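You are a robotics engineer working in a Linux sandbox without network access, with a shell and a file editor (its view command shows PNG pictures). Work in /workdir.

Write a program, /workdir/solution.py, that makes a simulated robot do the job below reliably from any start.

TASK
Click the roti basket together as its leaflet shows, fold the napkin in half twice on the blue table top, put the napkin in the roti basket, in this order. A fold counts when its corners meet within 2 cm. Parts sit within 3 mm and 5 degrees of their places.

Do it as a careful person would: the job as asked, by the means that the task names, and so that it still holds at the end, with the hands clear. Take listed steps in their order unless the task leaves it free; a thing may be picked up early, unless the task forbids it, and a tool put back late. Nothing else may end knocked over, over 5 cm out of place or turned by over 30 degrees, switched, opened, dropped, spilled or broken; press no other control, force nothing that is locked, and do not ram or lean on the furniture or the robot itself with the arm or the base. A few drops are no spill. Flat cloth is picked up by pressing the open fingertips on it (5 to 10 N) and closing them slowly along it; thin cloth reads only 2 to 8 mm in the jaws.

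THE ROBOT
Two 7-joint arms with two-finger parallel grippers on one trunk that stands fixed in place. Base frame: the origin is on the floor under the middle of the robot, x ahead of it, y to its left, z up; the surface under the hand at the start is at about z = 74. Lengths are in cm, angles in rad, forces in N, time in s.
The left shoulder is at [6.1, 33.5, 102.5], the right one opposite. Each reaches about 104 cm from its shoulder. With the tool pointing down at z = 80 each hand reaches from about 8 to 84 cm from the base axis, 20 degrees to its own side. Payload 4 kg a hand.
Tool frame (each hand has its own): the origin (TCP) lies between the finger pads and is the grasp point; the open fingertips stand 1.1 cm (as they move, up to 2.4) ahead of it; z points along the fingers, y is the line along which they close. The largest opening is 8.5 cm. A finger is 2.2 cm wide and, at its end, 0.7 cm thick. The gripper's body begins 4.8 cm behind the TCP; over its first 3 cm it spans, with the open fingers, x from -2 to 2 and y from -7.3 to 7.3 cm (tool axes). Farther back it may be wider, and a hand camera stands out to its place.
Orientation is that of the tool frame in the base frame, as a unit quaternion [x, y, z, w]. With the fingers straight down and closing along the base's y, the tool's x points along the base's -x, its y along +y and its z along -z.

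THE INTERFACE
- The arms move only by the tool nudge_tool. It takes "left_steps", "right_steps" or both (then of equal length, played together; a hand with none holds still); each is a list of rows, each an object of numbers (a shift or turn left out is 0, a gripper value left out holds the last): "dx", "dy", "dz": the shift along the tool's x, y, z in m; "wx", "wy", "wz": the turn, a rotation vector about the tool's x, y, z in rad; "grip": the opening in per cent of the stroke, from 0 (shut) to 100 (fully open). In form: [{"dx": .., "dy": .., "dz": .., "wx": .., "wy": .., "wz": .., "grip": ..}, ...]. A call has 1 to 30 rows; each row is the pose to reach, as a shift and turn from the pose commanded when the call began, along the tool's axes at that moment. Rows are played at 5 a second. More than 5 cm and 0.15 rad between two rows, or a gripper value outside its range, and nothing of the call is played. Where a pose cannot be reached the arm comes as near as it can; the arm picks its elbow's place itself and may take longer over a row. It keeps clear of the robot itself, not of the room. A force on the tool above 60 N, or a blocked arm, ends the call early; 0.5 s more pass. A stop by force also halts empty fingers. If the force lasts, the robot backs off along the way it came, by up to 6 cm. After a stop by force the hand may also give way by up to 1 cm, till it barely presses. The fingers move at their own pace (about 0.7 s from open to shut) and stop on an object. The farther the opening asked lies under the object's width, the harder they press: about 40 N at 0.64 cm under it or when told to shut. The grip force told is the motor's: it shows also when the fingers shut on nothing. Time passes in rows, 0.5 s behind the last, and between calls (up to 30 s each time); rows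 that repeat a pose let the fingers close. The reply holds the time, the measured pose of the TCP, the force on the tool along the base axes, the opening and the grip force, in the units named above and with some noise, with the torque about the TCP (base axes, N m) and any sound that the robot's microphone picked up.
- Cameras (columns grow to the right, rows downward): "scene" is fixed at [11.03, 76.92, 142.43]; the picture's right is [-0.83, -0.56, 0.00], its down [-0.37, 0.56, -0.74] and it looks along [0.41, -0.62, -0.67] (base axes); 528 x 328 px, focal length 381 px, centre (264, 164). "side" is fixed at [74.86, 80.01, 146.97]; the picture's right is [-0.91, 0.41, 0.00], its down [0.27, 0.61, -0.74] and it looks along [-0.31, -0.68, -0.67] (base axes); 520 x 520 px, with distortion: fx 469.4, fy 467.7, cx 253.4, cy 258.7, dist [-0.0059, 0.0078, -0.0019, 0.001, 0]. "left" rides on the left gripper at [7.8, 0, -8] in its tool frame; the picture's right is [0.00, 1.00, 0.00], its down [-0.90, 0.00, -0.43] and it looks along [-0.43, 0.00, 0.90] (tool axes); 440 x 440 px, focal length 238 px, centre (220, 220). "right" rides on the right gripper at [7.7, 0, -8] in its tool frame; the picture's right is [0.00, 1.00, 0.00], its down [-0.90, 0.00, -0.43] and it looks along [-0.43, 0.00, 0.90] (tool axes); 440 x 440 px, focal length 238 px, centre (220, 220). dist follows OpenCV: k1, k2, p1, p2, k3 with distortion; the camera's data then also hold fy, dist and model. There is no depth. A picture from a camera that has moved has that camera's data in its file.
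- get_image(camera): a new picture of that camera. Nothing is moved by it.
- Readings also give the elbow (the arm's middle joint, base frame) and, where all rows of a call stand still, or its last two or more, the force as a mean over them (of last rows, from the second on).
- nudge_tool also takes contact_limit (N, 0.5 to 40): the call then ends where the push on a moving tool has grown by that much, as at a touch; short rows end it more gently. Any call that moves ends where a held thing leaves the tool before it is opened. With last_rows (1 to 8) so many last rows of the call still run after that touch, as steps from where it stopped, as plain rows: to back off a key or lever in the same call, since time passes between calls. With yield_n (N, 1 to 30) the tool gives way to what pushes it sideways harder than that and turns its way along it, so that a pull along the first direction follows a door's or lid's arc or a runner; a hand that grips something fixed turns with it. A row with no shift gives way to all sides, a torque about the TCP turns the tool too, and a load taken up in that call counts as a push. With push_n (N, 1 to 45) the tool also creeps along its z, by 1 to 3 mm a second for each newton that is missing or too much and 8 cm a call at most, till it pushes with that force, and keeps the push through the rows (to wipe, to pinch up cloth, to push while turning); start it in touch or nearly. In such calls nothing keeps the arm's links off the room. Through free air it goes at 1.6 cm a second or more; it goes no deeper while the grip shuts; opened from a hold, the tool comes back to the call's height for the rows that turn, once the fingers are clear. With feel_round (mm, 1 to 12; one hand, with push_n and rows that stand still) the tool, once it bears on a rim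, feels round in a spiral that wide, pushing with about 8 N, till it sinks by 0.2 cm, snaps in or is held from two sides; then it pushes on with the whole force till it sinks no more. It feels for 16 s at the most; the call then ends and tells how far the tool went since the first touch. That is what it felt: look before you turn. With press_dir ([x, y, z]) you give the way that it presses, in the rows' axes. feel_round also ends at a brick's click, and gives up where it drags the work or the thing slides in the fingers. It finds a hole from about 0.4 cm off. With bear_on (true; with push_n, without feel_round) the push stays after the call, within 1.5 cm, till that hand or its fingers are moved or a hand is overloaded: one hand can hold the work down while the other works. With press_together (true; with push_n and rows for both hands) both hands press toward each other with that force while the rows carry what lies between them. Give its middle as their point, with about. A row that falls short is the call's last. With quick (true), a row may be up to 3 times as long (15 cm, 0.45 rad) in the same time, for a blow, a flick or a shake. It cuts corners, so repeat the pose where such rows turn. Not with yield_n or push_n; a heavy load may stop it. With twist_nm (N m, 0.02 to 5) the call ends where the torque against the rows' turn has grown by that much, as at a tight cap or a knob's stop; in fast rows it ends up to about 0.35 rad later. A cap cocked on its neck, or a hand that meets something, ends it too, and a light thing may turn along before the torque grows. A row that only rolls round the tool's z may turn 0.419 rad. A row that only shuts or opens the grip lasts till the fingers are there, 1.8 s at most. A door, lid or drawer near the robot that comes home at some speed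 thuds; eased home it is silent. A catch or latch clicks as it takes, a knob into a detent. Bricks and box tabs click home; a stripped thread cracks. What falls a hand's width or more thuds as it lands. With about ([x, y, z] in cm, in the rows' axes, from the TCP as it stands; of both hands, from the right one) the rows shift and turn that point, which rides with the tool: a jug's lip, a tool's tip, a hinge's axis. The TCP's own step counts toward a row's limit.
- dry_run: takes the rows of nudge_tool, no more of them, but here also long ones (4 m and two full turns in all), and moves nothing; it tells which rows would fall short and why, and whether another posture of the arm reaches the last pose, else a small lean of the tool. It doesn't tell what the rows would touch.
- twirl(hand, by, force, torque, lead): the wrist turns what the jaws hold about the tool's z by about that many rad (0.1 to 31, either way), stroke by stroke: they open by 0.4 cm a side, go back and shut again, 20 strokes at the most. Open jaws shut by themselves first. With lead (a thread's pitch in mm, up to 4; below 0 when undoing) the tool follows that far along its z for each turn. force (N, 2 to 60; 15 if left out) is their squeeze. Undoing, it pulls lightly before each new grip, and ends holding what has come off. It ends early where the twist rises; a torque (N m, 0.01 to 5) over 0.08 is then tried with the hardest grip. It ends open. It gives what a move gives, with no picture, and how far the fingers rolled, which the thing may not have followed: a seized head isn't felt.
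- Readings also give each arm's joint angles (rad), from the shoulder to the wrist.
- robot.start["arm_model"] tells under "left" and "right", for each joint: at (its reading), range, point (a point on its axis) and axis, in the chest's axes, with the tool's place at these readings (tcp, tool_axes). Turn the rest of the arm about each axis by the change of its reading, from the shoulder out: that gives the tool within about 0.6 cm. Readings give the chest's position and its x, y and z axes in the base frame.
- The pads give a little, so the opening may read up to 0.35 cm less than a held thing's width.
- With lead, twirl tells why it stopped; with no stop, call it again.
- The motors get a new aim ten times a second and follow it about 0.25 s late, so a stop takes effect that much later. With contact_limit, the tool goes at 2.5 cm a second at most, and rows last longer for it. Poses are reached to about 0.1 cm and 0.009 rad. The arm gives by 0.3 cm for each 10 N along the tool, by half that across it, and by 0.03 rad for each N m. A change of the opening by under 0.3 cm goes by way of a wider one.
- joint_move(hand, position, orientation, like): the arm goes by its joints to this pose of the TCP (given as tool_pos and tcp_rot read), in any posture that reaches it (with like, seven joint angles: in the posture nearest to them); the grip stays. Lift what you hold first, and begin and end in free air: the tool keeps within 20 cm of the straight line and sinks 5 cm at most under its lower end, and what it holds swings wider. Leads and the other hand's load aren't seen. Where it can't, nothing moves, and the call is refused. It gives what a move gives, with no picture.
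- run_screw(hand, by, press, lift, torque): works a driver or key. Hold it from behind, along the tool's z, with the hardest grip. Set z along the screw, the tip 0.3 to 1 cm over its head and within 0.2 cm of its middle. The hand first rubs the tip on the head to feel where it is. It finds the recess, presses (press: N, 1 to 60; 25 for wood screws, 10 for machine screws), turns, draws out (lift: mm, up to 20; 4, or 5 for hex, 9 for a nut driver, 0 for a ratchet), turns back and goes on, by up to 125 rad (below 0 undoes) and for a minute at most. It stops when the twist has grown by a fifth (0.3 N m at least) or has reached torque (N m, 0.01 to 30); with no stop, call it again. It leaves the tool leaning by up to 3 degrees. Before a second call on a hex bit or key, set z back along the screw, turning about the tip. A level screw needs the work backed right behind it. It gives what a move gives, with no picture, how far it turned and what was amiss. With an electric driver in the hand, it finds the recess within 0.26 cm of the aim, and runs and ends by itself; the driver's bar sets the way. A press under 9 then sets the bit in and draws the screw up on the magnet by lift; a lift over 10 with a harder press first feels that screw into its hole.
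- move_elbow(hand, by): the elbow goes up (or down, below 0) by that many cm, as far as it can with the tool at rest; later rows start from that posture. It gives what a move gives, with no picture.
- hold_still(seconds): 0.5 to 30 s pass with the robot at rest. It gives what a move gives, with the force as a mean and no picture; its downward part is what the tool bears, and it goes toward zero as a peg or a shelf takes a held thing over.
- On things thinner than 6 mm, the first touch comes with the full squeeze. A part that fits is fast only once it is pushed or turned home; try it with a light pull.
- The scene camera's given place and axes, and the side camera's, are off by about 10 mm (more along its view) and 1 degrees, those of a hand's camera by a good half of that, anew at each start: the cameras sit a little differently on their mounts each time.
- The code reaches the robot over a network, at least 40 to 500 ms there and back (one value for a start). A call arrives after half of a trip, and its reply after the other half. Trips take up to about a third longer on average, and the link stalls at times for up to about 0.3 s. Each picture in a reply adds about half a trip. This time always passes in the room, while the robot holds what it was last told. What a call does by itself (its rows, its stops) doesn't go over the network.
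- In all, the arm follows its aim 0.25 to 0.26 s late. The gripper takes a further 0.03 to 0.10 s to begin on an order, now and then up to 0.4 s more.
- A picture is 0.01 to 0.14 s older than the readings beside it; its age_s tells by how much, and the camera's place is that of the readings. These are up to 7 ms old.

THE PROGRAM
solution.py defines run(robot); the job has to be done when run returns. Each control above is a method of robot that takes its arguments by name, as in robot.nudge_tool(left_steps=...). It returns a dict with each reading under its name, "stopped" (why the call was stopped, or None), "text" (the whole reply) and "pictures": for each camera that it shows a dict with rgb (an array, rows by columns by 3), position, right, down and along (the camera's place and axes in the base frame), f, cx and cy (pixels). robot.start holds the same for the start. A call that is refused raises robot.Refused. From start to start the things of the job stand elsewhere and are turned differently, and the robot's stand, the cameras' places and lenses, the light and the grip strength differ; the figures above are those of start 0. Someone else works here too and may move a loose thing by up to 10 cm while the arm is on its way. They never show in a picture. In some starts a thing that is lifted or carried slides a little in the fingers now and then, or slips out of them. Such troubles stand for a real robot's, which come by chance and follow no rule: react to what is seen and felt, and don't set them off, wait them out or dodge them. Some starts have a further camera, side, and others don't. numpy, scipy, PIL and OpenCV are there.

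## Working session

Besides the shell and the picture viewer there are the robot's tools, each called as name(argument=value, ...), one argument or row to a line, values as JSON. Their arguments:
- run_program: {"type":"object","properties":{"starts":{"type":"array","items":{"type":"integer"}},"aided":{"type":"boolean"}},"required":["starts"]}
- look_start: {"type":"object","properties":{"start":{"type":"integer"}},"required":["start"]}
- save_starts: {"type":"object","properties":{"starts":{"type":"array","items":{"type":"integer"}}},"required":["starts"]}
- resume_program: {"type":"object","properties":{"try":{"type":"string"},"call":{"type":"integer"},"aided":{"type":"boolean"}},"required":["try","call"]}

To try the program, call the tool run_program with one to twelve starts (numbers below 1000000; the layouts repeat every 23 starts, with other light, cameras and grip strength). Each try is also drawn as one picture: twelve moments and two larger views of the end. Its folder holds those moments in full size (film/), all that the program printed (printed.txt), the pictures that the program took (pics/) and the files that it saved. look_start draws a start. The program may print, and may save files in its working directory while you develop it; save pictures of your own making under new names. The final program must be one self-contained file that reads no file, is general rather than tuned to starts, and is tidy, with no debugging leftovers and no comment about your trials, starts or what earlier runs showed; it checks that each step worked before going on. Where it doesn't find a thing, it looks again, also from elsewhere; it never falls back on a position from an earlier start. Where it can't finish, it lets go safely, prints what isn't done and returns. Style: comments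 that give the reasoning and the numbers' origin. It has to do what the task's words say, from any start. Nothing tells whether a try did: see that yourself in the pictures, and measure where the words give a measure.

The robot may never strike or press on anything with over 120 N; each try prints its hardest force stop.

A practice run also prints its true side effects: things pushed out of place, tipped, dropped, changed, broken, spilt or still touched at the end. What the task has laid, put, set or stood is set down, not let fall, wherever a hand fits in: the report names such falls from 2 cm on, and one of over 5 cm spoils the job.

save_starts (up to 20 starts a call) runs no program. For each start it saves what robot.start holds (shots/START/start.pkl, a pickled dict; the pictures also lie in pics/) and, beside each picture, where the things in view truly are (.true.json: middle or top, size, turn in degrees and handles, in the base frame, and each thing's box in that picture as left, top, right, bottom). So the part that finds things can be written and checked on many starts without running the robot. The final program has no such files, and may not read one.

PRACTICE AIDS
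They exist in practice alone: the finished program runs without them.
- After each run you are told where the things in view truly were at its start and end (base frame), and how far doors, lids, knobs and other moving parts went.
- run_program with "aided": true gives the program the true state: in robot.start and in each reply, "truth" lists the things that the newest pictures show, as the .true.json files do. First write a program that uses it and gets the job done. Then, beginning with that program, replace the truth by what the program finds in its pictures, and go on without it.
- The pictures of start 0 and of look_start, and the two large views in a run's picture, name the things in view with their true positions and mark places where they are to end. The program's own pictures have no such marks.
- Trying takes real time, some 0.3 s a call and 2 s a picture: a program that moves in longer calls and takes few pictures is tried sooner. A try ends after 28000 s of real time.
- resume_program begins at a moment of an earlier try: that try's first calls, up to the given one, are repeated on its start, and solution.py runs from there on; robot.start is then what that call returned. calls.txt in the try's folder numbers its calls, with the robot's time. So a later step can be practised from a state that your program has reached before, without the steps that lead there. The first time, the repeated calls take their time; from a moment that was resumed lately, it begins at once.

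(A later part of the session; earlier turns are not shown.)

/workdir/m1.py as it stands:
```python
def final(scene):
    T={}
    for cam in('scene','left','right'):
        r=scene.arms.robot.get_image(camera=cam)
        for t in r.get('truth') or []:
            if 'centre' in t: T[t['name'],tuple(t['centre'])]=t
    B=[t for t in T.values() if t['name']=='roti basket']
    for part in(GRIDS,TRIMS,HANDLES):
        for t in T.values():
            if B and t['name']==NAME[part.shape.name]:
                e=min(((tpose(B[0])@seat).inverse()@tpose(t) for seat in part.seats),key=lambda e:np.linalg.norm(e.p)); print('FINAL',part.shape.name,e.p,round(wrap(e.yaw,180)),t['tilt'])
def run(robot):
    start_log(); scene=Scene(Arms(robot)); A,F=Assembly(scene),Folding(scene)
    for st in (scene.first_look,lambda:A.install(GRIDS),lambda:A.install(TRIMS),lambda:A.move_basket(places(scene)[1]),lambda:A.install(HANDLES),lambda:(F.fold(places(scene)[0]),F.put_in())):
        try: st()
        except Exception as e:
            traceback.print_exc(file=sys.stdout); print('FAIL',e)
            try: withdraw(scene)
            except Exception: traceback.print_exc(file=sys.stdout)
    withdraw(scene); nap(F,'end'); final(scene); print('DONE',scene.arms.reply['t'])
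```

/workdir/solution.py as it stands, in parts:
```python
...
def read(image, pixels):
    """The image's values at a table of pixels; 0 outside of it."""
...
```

```bash
cd /workdir && sed -n 1,200p c9.py | tail -16; echo; cat runs/030_start5/solution.py | sed -n '/^def main/,/^def run/p' | head -40; python - <<'E'
import glob,numpy as np,re,ast
np.set_printoptions(precision=1,suppress=True,linewidth=200)
print(open('runs/030_start5/log.txt').read()[-1500:])
E
```

```text
    def line(*K,**kw): a.move(h,*[tips_at(p,F) for p in K],step=0.8,**kw)
    if j==12: line(N-3*u+4*UP,N-3*u+1.5*UP,N+4*u+1.3*UP,N+4*u+5*UP)
    if j==13: line(N-3*u+4*UP,N-3*u+1.0*UP,N+2*u+0.9*UP,N+2*u+5*UP)
    if j==14:
        line(N+9*u+4*UP,N+9*u+1.5*UP); a.nudge(right_steps=[{}]*8,push_n=2); P=a.pose(h)
        a.play({h:[P.shifted((u+d)*1.3*f) for f in np.linspace(0.1,1,8)]},push_n=2); a.move(h,a.pose(h).shifted(5*UP))
    if j==15: line(N+1*u+5*UP,N+1*u+0.6*UP,N+1*u+5*UP)
    c2=nap(a,'f2b'); print('RES',j,k,3,*c1.ravel(),*c2.ravel())
    K=np.array(tru(a,'napkin')[0]['corners']); nose=np.sort((K-O)@u)[:2].mean(); print('K',K.tolist(),nose)
    th=(0,12,30)[k%3]; b=(3,4.5)[k//3%2]; H=(7,9)[k//6]
    P=scoop(a,h,O-d*5.5+nose*u,u,th,b); nap(a,'pin3'); t0=P.point([0,0,TIP]); op=a.opening(h)
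    Bk=flat(50.5,-26.1,-97); w=Bk.R[:,0]; T=lambda s,z,th:tips_at(Bk.point([s,0,z]),down(-7,th,83))
    a.move(h,P.shifted(3*UP-2*u),T(-18,H-1,th),T(-12,H,th),step=1.2); nap(a,'rim3')
    a.move(h,T(-4,H-0.5,th/2),T(2,5,0),T(6,2.5,0),step=1.2); nap(a,'laid3')
    a.move(h,T(6,2.5,0),T(6,2.5,0),grip=2.5); a.move(h,T(7,5,0),T(7,12,0),step=1); c3=nap(a,'f3'); shot(a,h,'f3r')
    print('RES',100+th+b/10,H,op,*c2.ravel(),*c3.ravel())

def main(robot,k):
    a=Arms(robot); h,g='right','left'
    O=np.array([39,8,74.]); W=4.2; ins=(3,1.5)[k//2%2]; V=k//4; end=(172,176)[k%2]
    a.unwind('left',Pose([48,24,92],down(60))); a.unwind('right',Pose([48,-12,92],down(-60)))
    A,B,C,D=nap(a)
    ml,mr=(A+D)/2,(B+C)/2; u=unit(at_height(ml-mr,0)); yaw=azimuth(u); d=np.cross(UP,u)
    S={'left':tips_at(ml-ins*u,down(yaw)),'right':tips_at(mr+ins*u,down(yaw+180))}
    a.move_both({h:S[h].shifted(5*UP) for h in S},grip=W)
    pinch(a,S,W,n=12); a.nudge(left_steps=[{}]*2,right_steps=[{}]*2)
    lay(a,S,d,O,[(0,17,0),(21,0.6,0)]); release(a,[g],d)
    a.move(g,Pose([42,44,94],down(80))); c1=nap(a,'f1')
    R0=S[h].R; r=np.linalg.norm(ml-mr)/2-ins
    def at(t,z): return tips_at(O+turn(UP,t)@(-u)*(np.sqrt(r*r-max(0,z-1.6)**2))+z*UP,turn(UP,t)@R0)
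    def go(*K,n=6): a.play({h:[at(*(np.array(k0)+f*(np.array(k1)-k0))) for k0,k1 in zip(K,K[1:]) for f in np.linspace(0,1,2+int(max(abs(k1[0]-k0[0])/n,abs(k1[1]-k0[1])/(n/4))))[1:]]})
    E=(end,1.6); CONE=[(0,0.7),(15,4),(45,6),(135,6),(162,4),E]
    go(*CONE); c2=nap(a,'a0'); print('RES',0,ins,end,k,*c1.ravel(),*c2.ravel())
    M=at(*E).point([0,0,TIP]); R=at(*E).R
    T=lambda s,z,t=0,w=0:tips_at(at_height(M,74+z)+d*s+w*u,turn(np.cross(UP,-d),-t)@R)
    a.move(h,T(0,1.6),T(0,1.6),grip=1.5); a.move(h,T(0.5,3),T(1,6),step=0.8)
    a.move(h,T(-1,5),grip=0); a.move(h,T(-0.5,2.5),T(1.3,1.0),step=0.6); a.nudge(right_steps=[{}]*8,push_n=3)
    P=a.pose(h); a.play({h:[P.shifted(d*f) for f in np.linspace(0.2,1.2,6)]},push_n=2)
    a.move(h,a.pose(h).shifted(6*UP),step=1.5); c4=nap(a,'pr'); print('RES',1,ins,end,k,*c2.ravel(),*c4.ravel())
    a.move(h,Pose(O-d*2+22*UP,down(0))); shot(a,h,'over')
    K=np.array(tru(a,'napkin')[0]['corners']); nose=np.sort((K-O)@u)[:2].mean(); print('K',K.tolist(),nose)
    th=(12,12,25)[V]; b=(4.5,3,3)[V]
    P=scoop(a,h,O-d*5.5+nose*u,u,th,b); op=a.opening(h); c5=nap(a,'pin3'); print('RES',2,V,op,k,*c4.ravel(),*c5.ravel())
    Bk=flat(50.5,-26.1,-97); H=7; T=lambda s,z,th:tips_at(Bk.point([s,0,z]),down(-7,th,83))
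    a.move(h,P.shifted(3*UP-2*u),T(-18,H-1,th),T(-12,H,th),step=1.2)
    a.move(h,T(-4,H-0.5,th/2),T(2,5,0),T(6,2.5,0),step=1.2); c5=nap(a,'laid3')
    a.move(h,T(6,2.5,0),T(6,2.5,0),grip=2.5); a.move(h,T(6,5,0),T(6,12,0),step=1); c6=nap(a,'f3'); shot(a,h,'f3r')
    print('RES',3,V,op,k,*c5.ravel(),*c6.ravel())
    a.move(h,T(7.5,7,0),grip=0); a.move(h,T(7.5,3.5,0),T(4.5,2.0,0),T(3.0,1.8,0),T(3,8,0),step=0.6); c7=nap(a,'f4')
    print('RES',4,V,op,k,*c6.ravel(),*c7.ravel())
3.5 74.2 51.8 23.9 74.1 53.6 21.7 74.4 52.4 23.5 74.2 51.2 23.6 74.2
pr [[50.6, 24.4, 74.1], [51.9, 22.8, 74.4], [51.3, 24.0, 74.2], [50.1, 24.0, 74.2]] 76.5 0.27 d [0.65 1.36 2.08 1.2  0.81 2.17]
RES 1 3 172 0 51.8 23.9 74.1 53.6 21.7 74.4 52.4 23.5 74.2 51.2 23.6 74.2 50.6 24.4 74.1 51.9 22.8 74.4 51.3 24.0 74.2 50.1 24.0 74.2
K [[36.9, 23.4, 75.2], [37.4, 8.9, 74.5], [52.6, 9.4, 74.4], [51.3, 24.0, 74.2]] 0.8713813297835338
pinched r 87.1 [44.42, 13.39, 76.5] F [-0.1, -1.6, 6.5] op 0.27 25.3 q [ 0.55  0.96 -0.46  1.43  0.36  0.68 -1.02]  []
pin3 [[50.3, 26.8, 74.1], [51.3, 24.7, 74.4], [50.8, 26.1, 74.2], [49.8, 26.4, 74.2]] 77.0 0.25 d [0.65 1.5  2.35 1.04 0.87 2.28]
RES 2 0 0.27 0 50.6 24.4 74.1 51.9 22.8 74.4 51.3 24.0 74.2 50.1 24.0 74.2 50.3 26.8 74.1 51.3 24.7 74.4 50.8 26.1 74.2 49.8 26.4 74.2
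laid3 [[59.1, -21.0, 74.5], [58.5, -23.7, 75.2], [58.4, -22.4, 74.6], [58.2, -21.9, 74.6]] 79.3 0.23 d [1.28 1.44 2.85 0.54 1.57 1.92]
f3 [[59.1, -21.0, 74.5], [58.5, -23.8, 75.1], [58.4, -22.4, 74.7], [58.1, -21.9, 74.6]] 77.3 0.27 d [1.35 1.46 2.93 0.59 1.58 2.  ]
RES 3 0 0.27 0 59.1 -21.0 74.5 58.5 -23.7 75.2 58.4 -22.4 74.6 58.2 -21.9 74.6 59.1 -21.0 74.5 58.5 -23.8 75.1 58.4 -22.4 74.7 58.1 -21.9 74.6
f4 [[59.1, -21.0, 74.5], [58.5, -23.8, 75.1], [58.4, -22.4, 74.7], [58.1, -21.9, 74.6]] 77.3 0.27 d [1.35 1.46 2.93 0.59 1.58 2.  ]
RES 4 0 0.27 0 59.1 -21.0 74.5 58.5 -23.8 75.1 58.4 -22.4 74.7 58.1 -21.9 74.6 59.1 -21.0 74.5 58.5 -23.8 75.1 58.4 -22.4 74.7 58.1 -21.9 74.6
```

```bash
cd /workdir && python - <<'E'
import glob,numpy as np,re,ast
np.set_printoptions(precision=1,suppress=True,linewidth=200)
for run,tags in(('025',('f2b','pin3','rim3','f3')),('030',('pr','pin3','f3'))):
  for f in sorted(glob.glob(f'runs/{run}_start*/log.txt'),key=lambda f:int(f.split('start')[1].split('/')[0])):
    T={}
    for l in open(f):
        m=re.match(r'(\w+) (\[\[.*?\]\])',l)
        if m: T[m[1]]=np.array(ast.literal_eval(m[2]))
    R=[l.split()[1:4] for l in open(f) if l.startswith('RES')][-1]
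    print(run,R,' | '.join(f"x{(T[t]-T[t][0])[1:,0]} y{(T[t]-T[t][0])[1:,1]}" for t in tags if t in T))
E
```

```text
025 ['100.3', '7', '1.15'] x[-0.8 -2.6 -0.8] y[ 0.7  2.3 -0.3] | x[-0.7 -2.3 -0.8] y[ 1.1  2.8 -0.1] | x[-1.  -2.2 -0.8] y[ 0.1  1.9 -0.3] | x[-1.3 -2.6 -1. ] y[-0.3  1.3 -0.4]
025 ['112.3', '7', '0.29'] x[-6.9 -8.6 -1.1] y[ 2.3  3.2 -0.2] | x[-6.5 -8.1 -1.2] y[ 1.2  2.1 -0.5] | x[-5.9 -7.5 -1.1] y[ 1.4  2.6 -0.6] | x[-6.6 -7.7 -1.2] y[ 1.6  2.7 -0.9]
025 ['130.3', '7', '1.16'] x[ 0.  -1.6 -0.8] y[ 0.2  1.6 -0.4] | x[ 0.  -1.5 -0.8] y[-0.1  1.6 -0.4] | x[-0.3 -1.3 -0.8] y[-1.3  0.9 -0.2] | x[-0.9 -1.9 -0.9] y[-0.7  1.2  0. ]
025 ['100.45', '7', '0.28'] x[-5.4 -6.6 -1. ] y[-1.  -0.3 -0.3] | x[-5.8 -6.7 -1. ] y[ 0.   0.4 -0.2] | x[-4.9 -6.2 -1.1] y[ 0.3  0.9 -0.4] | x[-4.4 -6.1 -1.2] y[-0.5  0.8 -0.5]
025 ['112.45', '7', '0.87'] x[-0.5 -2.1 -0.9] y[ 0.6  1.7 -0.3] | x[-0.4 -1.9 -1. ] y[ 0.1  1.5 -0.2] | x[-1.  -1.9 -1. ] y[-0.8  1.1  0.1] | x[-1.9 -2.4 -1.1] y[-0.2  1.3  0.2]
025 ['130.45', '7', '0.32'] x[-4.1 -6.  -1.8] y[ 1.5  2.4 -0.1] | x[-3.9 -6.  -1.8] y[ 1.   1.8 -0.3] | x[-3.1 -4.8 -1.6] y[ 1.1  2.4 -0.4] | x[-2.6 -4.1 -1.7] y[ 1.6  3.2 -0.2]
025 ['100.3', '9', '0.41'] x[-2.4 -3.9 -0.7] y[ 1.1  2.3 -0.3] | x[-2.4 -3.9 -0.7] y[ 0.6  2.  -0.3] | x[-2.5 -3.4 -0.7] y[-0.7  1.2 -0.6] | x[-2.9 -3.4 -0.7] y[-0.5  1.1 -0.7]
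025 ['112.3', '9', '0.85'] x[-8.9 -9.6 -1.1] y[ 0.   0.5 -0.2] | x[-8.1 -9.  -1.1] y[-1.4 -0.8 -0.2] | x[-8.1 -9.1 -1.2] y[0.8 1.5 0.2] | x[-7.4 -8.8 -1.4] y[1.1 2.2 0.6]
025 ['130.3', '9', '0.37'] x[ 1.7  0.3 -0.8] y[-1.7 -0.2 -0.4] | x[ 1.5  0.3 -0.7] y[-2.  -0.2 -0.4] | x[ 0.8 -0.2 -0.8] y[-2.9 -1.  -0.7] | x[ 0.2 -0.8 -1. ] y[-2.7 -1.  -0.7]
025 ['100.45', '9', '0.31'] x[ 0.4 -1.2 -1. ] y[-0.3  1.2 -0.3] | x[ 0.1 -1.4 -1. ] y[-0.8  0.7 -0.6] | x[ 1.1 -0.1 -0.1] y[-2.9 -1.3 -2.6] | x[ 0.8 -0.4 -0.3] y[-3.2 -1.7 -3.1]
025 ['112.45', '9', '1.04'] x[-0.1 -1.1 -0.9] y[ 0.8  2.  -0.2] | x[ 0.  -1.1 -0.9] y[ 0.4  1.9 -0.2] | x[ 0.4 -0.7 -0.9] y[-1.   0.6 -0.5] | x[ 0.3 -0.5 -1. ] y[-1.   0.4 -0.2]
025 ['130.45', '9', '0.28'] x[-1.  -1.5 -1.2] y[ 1.   1.6 -0.2] | x[-0.6 -1.7 -1.2] y[-1.4  0.9 -0.2] | x[-0.7 -1.6 -1.2] y[-2.3  0.6  0. ] | x[-0.7 -1.7 -1.1] y[-2.   0.7  0.3]
030 ['4', '0', '0.27'] x[ 1.3  0.7 -0.5] y[-1.6 -0.4 -0.4] | x[ 1.   0.5 -0.5] y[-2.1 -0.7 -0.4] | x[-0.6 -0.7 -1. ] y[-2.8 -1.4 -0.9]
030 ['4', '0', '0.32'] x[ 0.9  0.5 -0.5] y[-1.3 -0.3 -0.5] | x[ 1.   0.5 -0.5] y[-2.  -0.5 -0.4] | x[-0.4 -0.5 -0.8] y[-2.8 -1.3 -0.9]
030 ['4', '0', '1.26'] x[ 2.5  2.2 -0.3] y[-2.4 -1.2 -0.4] | x[ 2.4  2.  -0.4] y[-2.4 -0.9  0. ] | x[ 1.4  1.1 -0.6] y[-4.9 -3.2 -0.4]
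030 ['4', '0', '0.28'] x[ 0.9  0.1 -0.3] y[-1.1  0.3 -0.5] | x[ 0.8  0.1 -0.4] y[-2.  -0.4 -0.5] | x[-0.7 -0.9 -0.8] y[-2.8 -1.3 -1.2]
030 ['4', '1', '0.28'] x[ 1.8  1.  -0.5] y[-1.9 -0.6 -0.4] | x[ 1.7  1.1 -0.4] y[-2.3 -0.7 -0.4] | x[ 0.3 -0.1 -0.7] y[-3.3 -1.8 -1.3]
030 ['4', '1', '0.26'] x[0.9 0.  0.1] y[-1.7  0.  -0.7] | x[1.  0.1 0.1] y[-2.3 -0.4 -0.7] | x[-0.8 -1.  -0.6] y[-2.7 -1.1 -1. ]
030 ['4', '1', '0.43'] x[ 1.9  1.3 -0.3] y[-2.1 -0.6 -0.4] | x[ 1.7  1.2 -0.3] y[-2.4 -0.7 -0.4] | x[-0.4 -0.4 -0.8] y[-2.5 -0.9 -0.4]
030 ['4', '1', '0.25'] x[ 1.1  0.4 -0.3] y[-1.3  0.1 -0.5] | x[ 1.   0.3 -0.3] y[-2.1 -0.4 -0.5] | x[-0.7 -1.1 -0.8] y[-2.8 -1.2 -1.2]
030 ['4', '2', '1.06'] x[ 1.7  1.  -0.5] y[-2.4 -1.  -0.5] | x[ 1.6  1.  -0.4] y[-3.1 -1.3 -0.5] | x[ 0.9  0.2 -0.9] y[-5.9 -2.4 -0.7]
030 ['4', '2', '0.39'] x[ 0.9  0.5 -0.6] y[-1.2 -0.2 -0.5] | x[ 0.9  0.5 -0.6] y[-1.7 -0.2 -0.4] | x[ 0.  -0.5 -1. ] y[-2.6 -0.9 -0.7]
030 ['4', '2', '0.34'] x[ 1.7  1.  -0.3] y[-2.1 -0.5 -0.4] | x[ 1.7  1.  -0.2] y[-2.3 -0.4 -0.4] | x[ 0.1 -0.2 -0.5] y[-3.  -1.1 -0.4]
030 ['4', '2', '0.28'] x[ 1.1  0.7 -0.5] y[-1.7 -0.5 -0.4] | x[ 1.1  0.6 -0.4] y[-2.2 -0.6 -0.5] | x[-0.7 -0.8 -0.9] y[-2.7 -0.9 -0.3]
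```

```bash
cd /workdir && cat runs/031_start5/solution.py | sed -n '/^def main/,/^def run/p' | tail -22; python - <<'E'
import glob,numpy as np,re,ast
np.set_printoptions(precision=1,suppress=True,linewidth=200)
for run,tags in(('031',('pr','pin3','lift3','f3')),('032',('pr','pin3','hang3','lift3','f3'))):
  for f in sorted(glob.glob(f'runs/{run}_start*/log.txt'),key=lambda f:int(f.split('start')[1].split('/')[0])):
    T={}
    for l in open(f):
        m=re.match(r'(\w+) (\[\[.*?\]\])',l)
        if m: T[m[1]]=np.array(ast.literal_eval(m[2]))
    R=[l.split()[1:5] for l in open(f) if l.startswith('RES')][-1]
    print(run,R,' | '.join(f"{np.linalg.norm((T[t]-T[t][0])[1:],axis=1)}" for t in tags if t in T))
E
```

```text
    a=Arms(robot); h='right'; V=k//2; O=np.array([39,8,74.])
    u,d,c4=twofold(a,O,end=(179,181)[k%2])
    K=np.array(tru(a,'napkin')[0]['corners']); nose=np.sort((K-O)@u)[:2].mean(); print('K',K.tolist(),nose)
    O=O+nose*u+d*((c4[0]-O)@d+12.6)
    e,inw,th,b={0:(O-5.5*d,u,5,3.3),1:(O-5.5*d,u,12,3),2:(O+1.0*d+0.3*u,unit(u-d),10,4.2),3:(O-9.5*d,u,12,3.5),4:(O-5.5*d,u,12,3.5),5:(O+2*d+7*u,-d,12,4)}[V]
    if V==1:
        Q=tips_at(O+12*u-5.5*d+1.2*UP,down(90,-20)); a.move('left',Q.shifted(5*UP),grip=0); a.move('left',Q); a.nudge(left_steps=[{}]*8,push_n=6,bear_on=True)
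    P=scoop(a,h,e,inw,th,b); op=a.opening(h)
    if V==1: a.move('left',Q.shifted(5*UP),Pose([42,44,94],down(80)))
    c5=nap(a,'pin3'); print('RES',1,V,op,k,*c4.ravel(),*c5.ravel())
    Bk=flat(50.5,-26.1,-97); H=7
    T=lambda s,w,z,th,y=0:tips_at(Bk.point([s,w,z]),down(-7+y,th,83+y))
    if V==2: K1=[T(-19,-2,H-1,th,-10),T(-12,1,H,th,5),T(-4,1,H,th/2,-10)]; K2=[T(2,-2.5,5,0,-35),T(6.5,-6.5,2.5,0,-45)]
    elif V==5: K1=[T(-28,-14,4,th,-50),T(-18,-4,H-1,th,-20),T(-12,0,H,th),T(-4,0,H-0.5,th/2)]; K2=[T(2,0,5,0),T(6,0,2.5,0)]
    elif V==4: K1=[T(-18,0,H-1,0),T(-12,0,H,-15),T(-4,0,H-0.5,-30)]; K2=[T(2,0,5,-40),T(6,0,2.5,-40)]
    else:
        w=3*(V==3); K1=[T(-18,w,H-1,th),T(-12,w,H,th),T(-4,w,H-0.5,th/2)]; K2=[T(2,w,5,0),T(6,w,2.5,0)]
    a.move(h,P.shifted(3*UP-2*inw),*K1[:-2],step=1.2); c6=nap(a,'lift3'); print('RES',2,V,op,k,*c5.ravel(),*c6.ravel())
    a.move(h,*K1[-2:],step=1.2); c7=nap(a,'rim3')
    a.move(h,*K2,step=1.2); c8=nap(a,'laid3')
    a.move(h,K2[-1],K2[-1],grip=2.5); a.move(h,K2[-1].backed(3),T(4,0,15,0),step=1); c9=nap(a,'f3'); shot(a,h,'f3r')
    print('RES',3,V,op,k,*c4.ravel(),*c9.ravel())
031 ['3', '0', '0.32', '0'] [0.7 1.6 0.7] | [0.9 1.6 0.7] | [1.8 1.2 0.8] | [2.9 2.  1.6]
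031 ['3', '0', '0.33', '1'] [0.8 1.5 0.9] | [1.1 1.6 0.9] | [1.6 1.4 0.8] | [2.4 1.9 1.3]
031 ['3', '1', '0.19', '2'] [4.  2.6 2.2] | [4.2 2.5 2.2] | [7.9 1.9 2.2] | [7.  4.3 2.3]
031 ['3', '1', '0.33', '3'] [0.8 1.3 0.7] | [0.9 1.2 0.7] | [1.5 0.9 0.7] | [2.  1.6 0.8]
031 ['3', '2', '0.45', '4'] [0.8 0.4 0.6] | [0.7 0.4 0.6] | [0.9 0.4 0.7] | [1.4 1.7 1. ]
031 ['3', '2', '0.27', '5'] [0.7 1.6 0.8] | [0.9 1.6 0.9] | [1.1 1.5 1. ] | [1.2 1.6 0.8]
031 ['3', '3', '1.08', '6'] [0.5 0.9 0.7] | [2.2 0.3 0.7] | [3.1 1.4 0.7] | [2.9 1.4 0.8]
031 ['3', '3', '0.33', '7'] [0.5 0.6 0.7] | [2.6 0.3 0.6] | [3.1 1.  0.7] | [2.4 1.1 1.1]
031 ['3', '4', '0.28', '8'] [0.6 0.9 0.9] | [1.6 0.8 0.9] | [2.1 1.1 0.9] | [2.  1.1 0.8]
031 ['3', '4', '1.08', '9'] [0.7 2.1 0.8] | [0.8 1.9 0.7] | [1.5 1.4 0.9] | [1.6 1.5 1.1]
031 ['3', '5', '0.66', '10'] [0.8 0.6 0.7] | [1.3 0.6 0.6] | [1.9 0.9 0.8] | [2.2 2.1 1.6]
031 ['3', '5', '0.18', '11'] [1.2 2.  0.9] | [2.5 2.  0.7] | [8.1 7.  0.9] | [6.5 7.1 5.6]
032 ['3', '1', '-0.5', '0'] [0.6 0.5 0.7] | [0.9 0.4 0.6] | [3.5 1.7 1.4] | [12.1  9.6  7.9]
032 ['3', '1', '2', '0'] [0.7 0.7 0.7] | [1.1 0.8 0.7] | [2.8 1.4 1.1] | [0.9 0.5 0.3]
032 ['3', '1', '-0.5', '-30'] [1.  0.2 0.6] | [1.  0.2 0.6] | [3.9 2.1 1.9] | [2.7 0.3 0.5]
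032 ['3', '1', '2', '-30'] [0.7 0.5 0.6] | [0.7 0.5 0.6] | [3.4 1.8 1.2] | [0.7 1.1 0.8]
032 ['3', '1', '-0.5', '0'] [1.2 0.2 0.7] | [1.1 0.3 0.7] | [2.1 1.2 1.1] | [1.6 0.9 0.2]
032 ['3', '1', '2', '0'] [0.7 0.7 0.7] | [0.8 0.5 0.6] | [4.1 3.1 2.1] | [1. 3. 1.]
032 ['3', '1', '-0.5', '-30'] [0.6 1.1 0.7] | [0.5 1.1 0.7] | [2.4 1.3 1.2] | [2.4 0.6 0.8]
032 ['3', '1', '2', '-30'] [0.6 0.5 0.9] | [0.6 0.4 0.8] | [2.6 1.5 1.1] | [0.5 1.6 0.1]
032 ['3', '0', '-0.5', '0'] [0.6 0.7 0.8] | [1.5 0.7 0.8] | [5.5 4.8 4.3] | [3.5 4.6 3.9]
032 ['3', '0', '2', '0'] [0.7 0.5 0.7] | [1.3 0.5 0.7] | [4.9 3.6 3.2] | [1.8 2.4 2.1]
032 ['3', '0', '-0.5', '-30'] [0.6 1.2 0.6] | [1.5 1.1 0.7] | [4.9 3.3 1.3] | [1.7 3.  1.8]
032 ['3', '0', '2', '-30'] [0.8 0.7 0.7] | [1.6 0.7 0.7] | [5.3 3.8 2.7] | [1.3 2.1 0.7]
```

```bash
cd /workdir && cat build.sh && wc -l p*.py dev2.py m1.py
```

```text
#!/bin/sh
# build.sh [dev main]: without arguments the final program
cd /workdir
if [ -n "$1" ]; then cat p1_*.py p2_*.py p3_*.py p4_*.py $(ls p5_*.py 2>/dev/null) p6_*.py dev2.py $1 > solution.py
else cat p[1-6]_*.py | grep -v '#DEV' > solution.py; fi
python -c "compile(open('solution.py').read(),'s','exec')" && wc -l solution.py
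  296 p1_motion.py
  445 p2_vision.py
  218 p3_scene.py
  415 p4_basket.py
  214 p5_cloth.py
   48 p6_main.py
   15 pin.py
   98 dev2.py
   20 m1.py
 1769 total
```

```bash
cd /workdir && cat p5_cloth.py
```

```text
# --------------------------------------------------------------------- cloth

# The napkin is folded square to the robot: first toward it, then to its left.
NEAR, LEFT = heading(180), heading(90)
DIAGONAL = unit(LEFT - NEAR)    # from the folded napkin's closed corner inward
SCOOP_LEAN = 10
INSET = 3.0     # the hands pinch this far inside the napkin's edges
BITE = 4.2      # cloth between the fingertips; under 3.8 cm it may not buckle


def polyline(knots, steps):
    """Points along straight lines through the knots, the first left out, with
    no number changing by more than its step."""
    knots = np.array(knots, float)
    return np.vstack([np.linspace(a, b, 2 + int(max(abs(b - a) / steps)))[1:]
                      for a, b in zip(knots, knots[1:])])


def cloth_points(view, middle, half, z):
    """The piece of cloth in the square about `middle`, as points on level z."""
    points = lattice(at_height(middle, z), half, 0.1)
    seen = view.sample(view.colour["tan"] + view.colour["pale"], points) > 0.5
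    seen = cv2.morphologyEx(seen.astype(np.uint8), cv2.MORPH_OPEN, np.ones((3, 3)))
    # A plain pale thing next to the cloth has no orange checks near it.
    checks = (view.sample(view.colour["tan"], points) > 0.5).astype(np.uint8)
    near_checks = cv2.dilate(cv2.erode(checks, np.ones((3, 3))), np.ones((41, 41)))
    points = points[largest_patch(seen & near_checks > 0)]
    if len(points) < 8000:
        raise Mishap("the napkin is not where it was")
    return points


def outermost(points, way):
    return points[np.argmax(points @ way)]


def both_ends(middle, yaw, half):
    """The hands on a line with this heading, their cameras outward."""
    return {hand: tips_at(middle + half * heading(yaw + side), down(yaw + side))
            for hand, side in zip(HANDS, (0, 180))}


class Folding:
    """Folds the napkin and puts it in the basket. Limp cloth slips off when it
    is held by its edges, so it is always held by a crease."""

    def __init__(self, scene):
        self.scene, self.arms = scene, scene.arms

    def pinch(self, tools, width, force, drift=(0, 0, 0)):
        """Sets the open fingertips on the cloth and closes them slowly along it.
        The tool shifts by `drift`, in its axes, for each cm that they close."""
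        arms = self.arms
        for height, step in ((5, ROW_SHIFT), (0.8, 1.5)):
            goals = {hand: tool.shifted(height * UP) for hand, tool in tools.items()}
            if not arms.move_both(goals, step, grip=width):
                arms.fail(" or the ".join(tools))
        arms.nudge(**{hand + "_steps": [{}] * 8 for hand in tools}, push_n=force)
        widths = np.r_[width, width, np.linspace(width, 0, int(width / 0.34)), 0, 0, 0]
        # The fingers follow their orders about one row late.
        rows = [arms.row(flat(0, 0, 0, 0), flat(0, 0, 0, 0).shifted((width - was) * np.array(drift)), now)
                for was, now in zip(widths, widths[1:])]
        arms.nudge(**{hand + "_steps": rows for hand in tools}, push_n=force)
        self.check_hold(tools)

    def check_hold(self, hands):
        """A crease reads 0.15 cm or more in the fingers."""
        if any(self.arms.opening(hand) < 0.1 for hand in hands):
            raise Mishap("the fingers have no hold of the napkin")

    def carry(self, paths):
        if not self.arms.play(paths):
            self.arms.fail(" or the ".join(paths))
        self.check_hold(paths)

    def retried(self, take):
        """A pinch that comes up empty leaves the cloth lying, so it is tried
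        again after a new look."""
        arms = self.arms
        for _ in range(3):
            try:
                return take()
            except Mishap as mishap:
                print(f"{mishap}; looking again")
                low = [hand for hand in HANDS if arms.pose(hand).p[2] < TABLE + 5]
                if low:
                    arms.grip(low, BITE)
                    arms.move_both({hand: arms.pose(hand).shifted(6 * UP) for hand in low}, 1.5)
        raise Trouble("the napkin could not be picked up")

    def middle_line(self):
        """The middles of the flat napkin's left and right edges."""
        scene = self.scene
        square = scene.loose[NAPKIN][0]
        view = scene.look_down("right", square.p, 36)
        square = search(view, NAPKIN, square.p, 11)[0][1]
        points = cloth_points(view, square.p, 18, square.p[2])
        scene.loose[NAPKIN] = [square]
        yaw = wrap(square.yaw, 90)
        corners = [outermost(points, heading(yaw + way)) for way in (45, 135, 225, 315)]
        sides = np.linalg.norm(corners - np.roll(corners, 1, 0), axis=1)
        if abs(sides - 2 * NAPKIN.half[0]).max() > 2.5:
            raise Trouble("the napkin does not lie flat")
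        return np.mean(corners[:2], 0), np.mean(corners[2:], 0)

    def take_middle(self):
        """Pinches both ends of the middle line. Returns its middle, its heading
        and how far the hands are from the middle."""
        left, right = self.middle_line()
        middle, yaw = (left + right) / 2, azimuth(left - right)
        half = np.linalg.norm(left - right) / 2 - INSET
        for hand in HANDS[::-1]:
            self.arms.travel(hand, both_ends(middle + 9 * UP, yaw, half)[hand], BITE)
        self.pinch(both_ends(middle, yaw, half), BITE, 7)
        return middle, yaw, half

    def fold_once(self, crease):
        """Both hands lift the middle line till the halves hang side by side,
        then draw them down flat, with the crease's middle at `crease`. The
        right hand keeps its hold; returns how far from the middle that is."""
        arms = self.arms
        middle, yaw, half = self.retried(self.take_middle)
        # Half the napkin hangs 13 cm from the fingers; 21 cm lays it out straight.
        hanging = at_height(crease - 21 * NEAR, middle[2] + 17)
        risen = at_height(middle + 0.77 * (hanging - middle), hanging[2])
        knots = [(*middle, yaw), (*risen, 90), (*hanging, 90)]
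        for way in (polyline(knots, (1.2, 1.2, 1.2, 3)),
                    polyline([knots[-1], (*crease[:2], middle[2] + 0.6, 90)], 0.85)):
            poses = [both_ends(knot[:3], knot[3], half - 0.1) for knot in way]
            self.carry({hand: [pose[hand] for pose in poses] for hand in HANDS})
        tool = arms.pose("left")
        arms.play({"left": [tool] * 3}, grip=2.1)
        arms.go("left", tool.shifted(3 * NEAR + 2.5 * UP), step=0.7)
        arms.go("left", tool.shifted(3 * NEAR + 10 * UP), step=2)
        self.scene.park("left")
        return half

    def fold_again(self, crease, half):
        """The right hand takes its end of the crease in a half circle to the
        other end, round the far side. The half that it leads rolls over in a
        cone, so both layers stay held."""
        arms, hand = self.arms, "right"

        def on_circle(angle, z):
            # The crease rises from the table by about 1.6 cm with no more length.
            radius = np.sqrt(half ** 2 - max(0, z - 1.6) ** 2)
            return tips_at(crease + radius * heading(angle - 90) + z * UP, down(angle - 90))

        knots = [(0, 0.7), (15, 4), (45, 6), (135, 6), (164, 4), (179, 1.6)]
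        self.carry({hand: [on_circle(*knot) for knot in polyline(knots, (6, 1.5))]})
        end = on_circle(*knots[-1])

        def beside(near, z):
            return end.shifted(near * NEAR + (z - 1.6) * UP)

        arms.play({hand: [end] * 2}, grip=1.5)
        arms.go(hand, beside(0.5, 3), beside(1, 6), step=0.8)
        # The pinched ridge stands up and holds the top layer back. Shut fingers
        # press it over and draw it a little toward the robot.
        arms.go(hand, beside(-1, 5), grip=0)
        arms.go(hand, beside(-0.5, 2.5), beside(1.3, 1.0), step=0.6)
        arms.nudge(right_steps=[{}] * 8, push_n=3)
        arms.move(hand, arms.pose(hand).shifted(1.2 * NEAR), step=0.21, push_n=2)
        arms.go(hand, arms.pose(hand).shifted(6 * UP), step=1.5)

    def fold(self, crease):
        self.fold_again(crease, self.fold_once(crease))
        self.scene.loose[NAPKIN] = [flat(*(crease + 7 * (LEFT - NEAR))[:2], 0)]

    def scoop(self):
        """Takes all layers by the closed corner. One finger pins them, while the
        other one, which is lower, comes in along the table from 1 cm outside."""
        middle, inward, lean = self.scene.loose[NAPKIN][0].p, DIAGONAL, SCOOP_LEAN
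        view = self.scene.look_down("right", middle, 28)
        corner = outermost(cloth_points(view, middle, 14, TABLE + 0.4), -inward)
        axes = down(azimuth(inward) - 90, lean, azimuth(inward))
        sine, cosine = np.sin(np.radians(lean)), np.cos(np.radians(lean))
        width, across = (BITE + 1) / cosine, cosine * inward + sine * UP
        tips = at_height(corner - inward, TABLE + 0.7 * sine) + width / 2 * across
        drift = (0, (cosine ** 2 - 0.5) * (across @ axes[:, 1]), 0.1)
        tool = Pose(tips, axes).backed(tip_ahead(width))
        self.arms.travel("right", tool.shifted(7 * UP), width)
        self.pinch({"right": tool.shifted(0.4 * UP)}, width, 6, drift)

    def put_in(self):
        """Draws the napkin by its closed corner over the rim. The layers would
        fan out if it hung free or went round a bend, so it trails straight
        behind the hand, 30 degrees askew to fit in the basket."""
        arms, scene, hand = self.arms, self.scene, "right"
        scene.locate(scene.hide_seated(scene.look_down(hand, scene.basket.p, 30)), BASKET, scene.basket)
        self.retried(self.scoop)
        start = at_height(arms.pose(hand).point([0, 0, TIP]), TABLE)
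        first, last = azimuth(DIAGONAL), 120 + wrap(scene.basket.yaw, 180)

        def tool(point, z, trail=last, lean=0):
            return tips_at(point + z * UP, down(trail - 90, lean, trail))

        def before(cm):
            return at_height(scene.basket.p, TABLE) + cm * heading(last)

        # 9.5 cm up, the cloth clears the trim and its end still drags.
        self.carry({hand: arms.route(hand, [
            tool(start - DIAGONAL, 2.5, first, SCOOP_LEAN),
            tool((start + before(17)) / 2, 7.5, (first + 2 * last) / 3, SCOOP_LEAN / 2),
            tool(before(17), 9), tool(before(12), 9.5)], 1.2)})
        end = tool(before(-8), 3.7)
        self.carry({hand: arms.route(hand, [tool(before(3), 9.5), tool(before(-4.5), 6), end], 1.1)})
        arms.play({hand: [end] * 2}, grip=2.5)
        arms.go(hand, end.backed(3), tool(before(-3), 16), step=1)
        points = cloth_points(scene.look_down(hand, scene.basket.p, 30), scene.basket.p, 22, TABLE + 3)
        if abs(scene.basket.local(points)[:, :2]).max() > 11.5:
            raise Trouble("the napkin hangs over the basket's rim")
```

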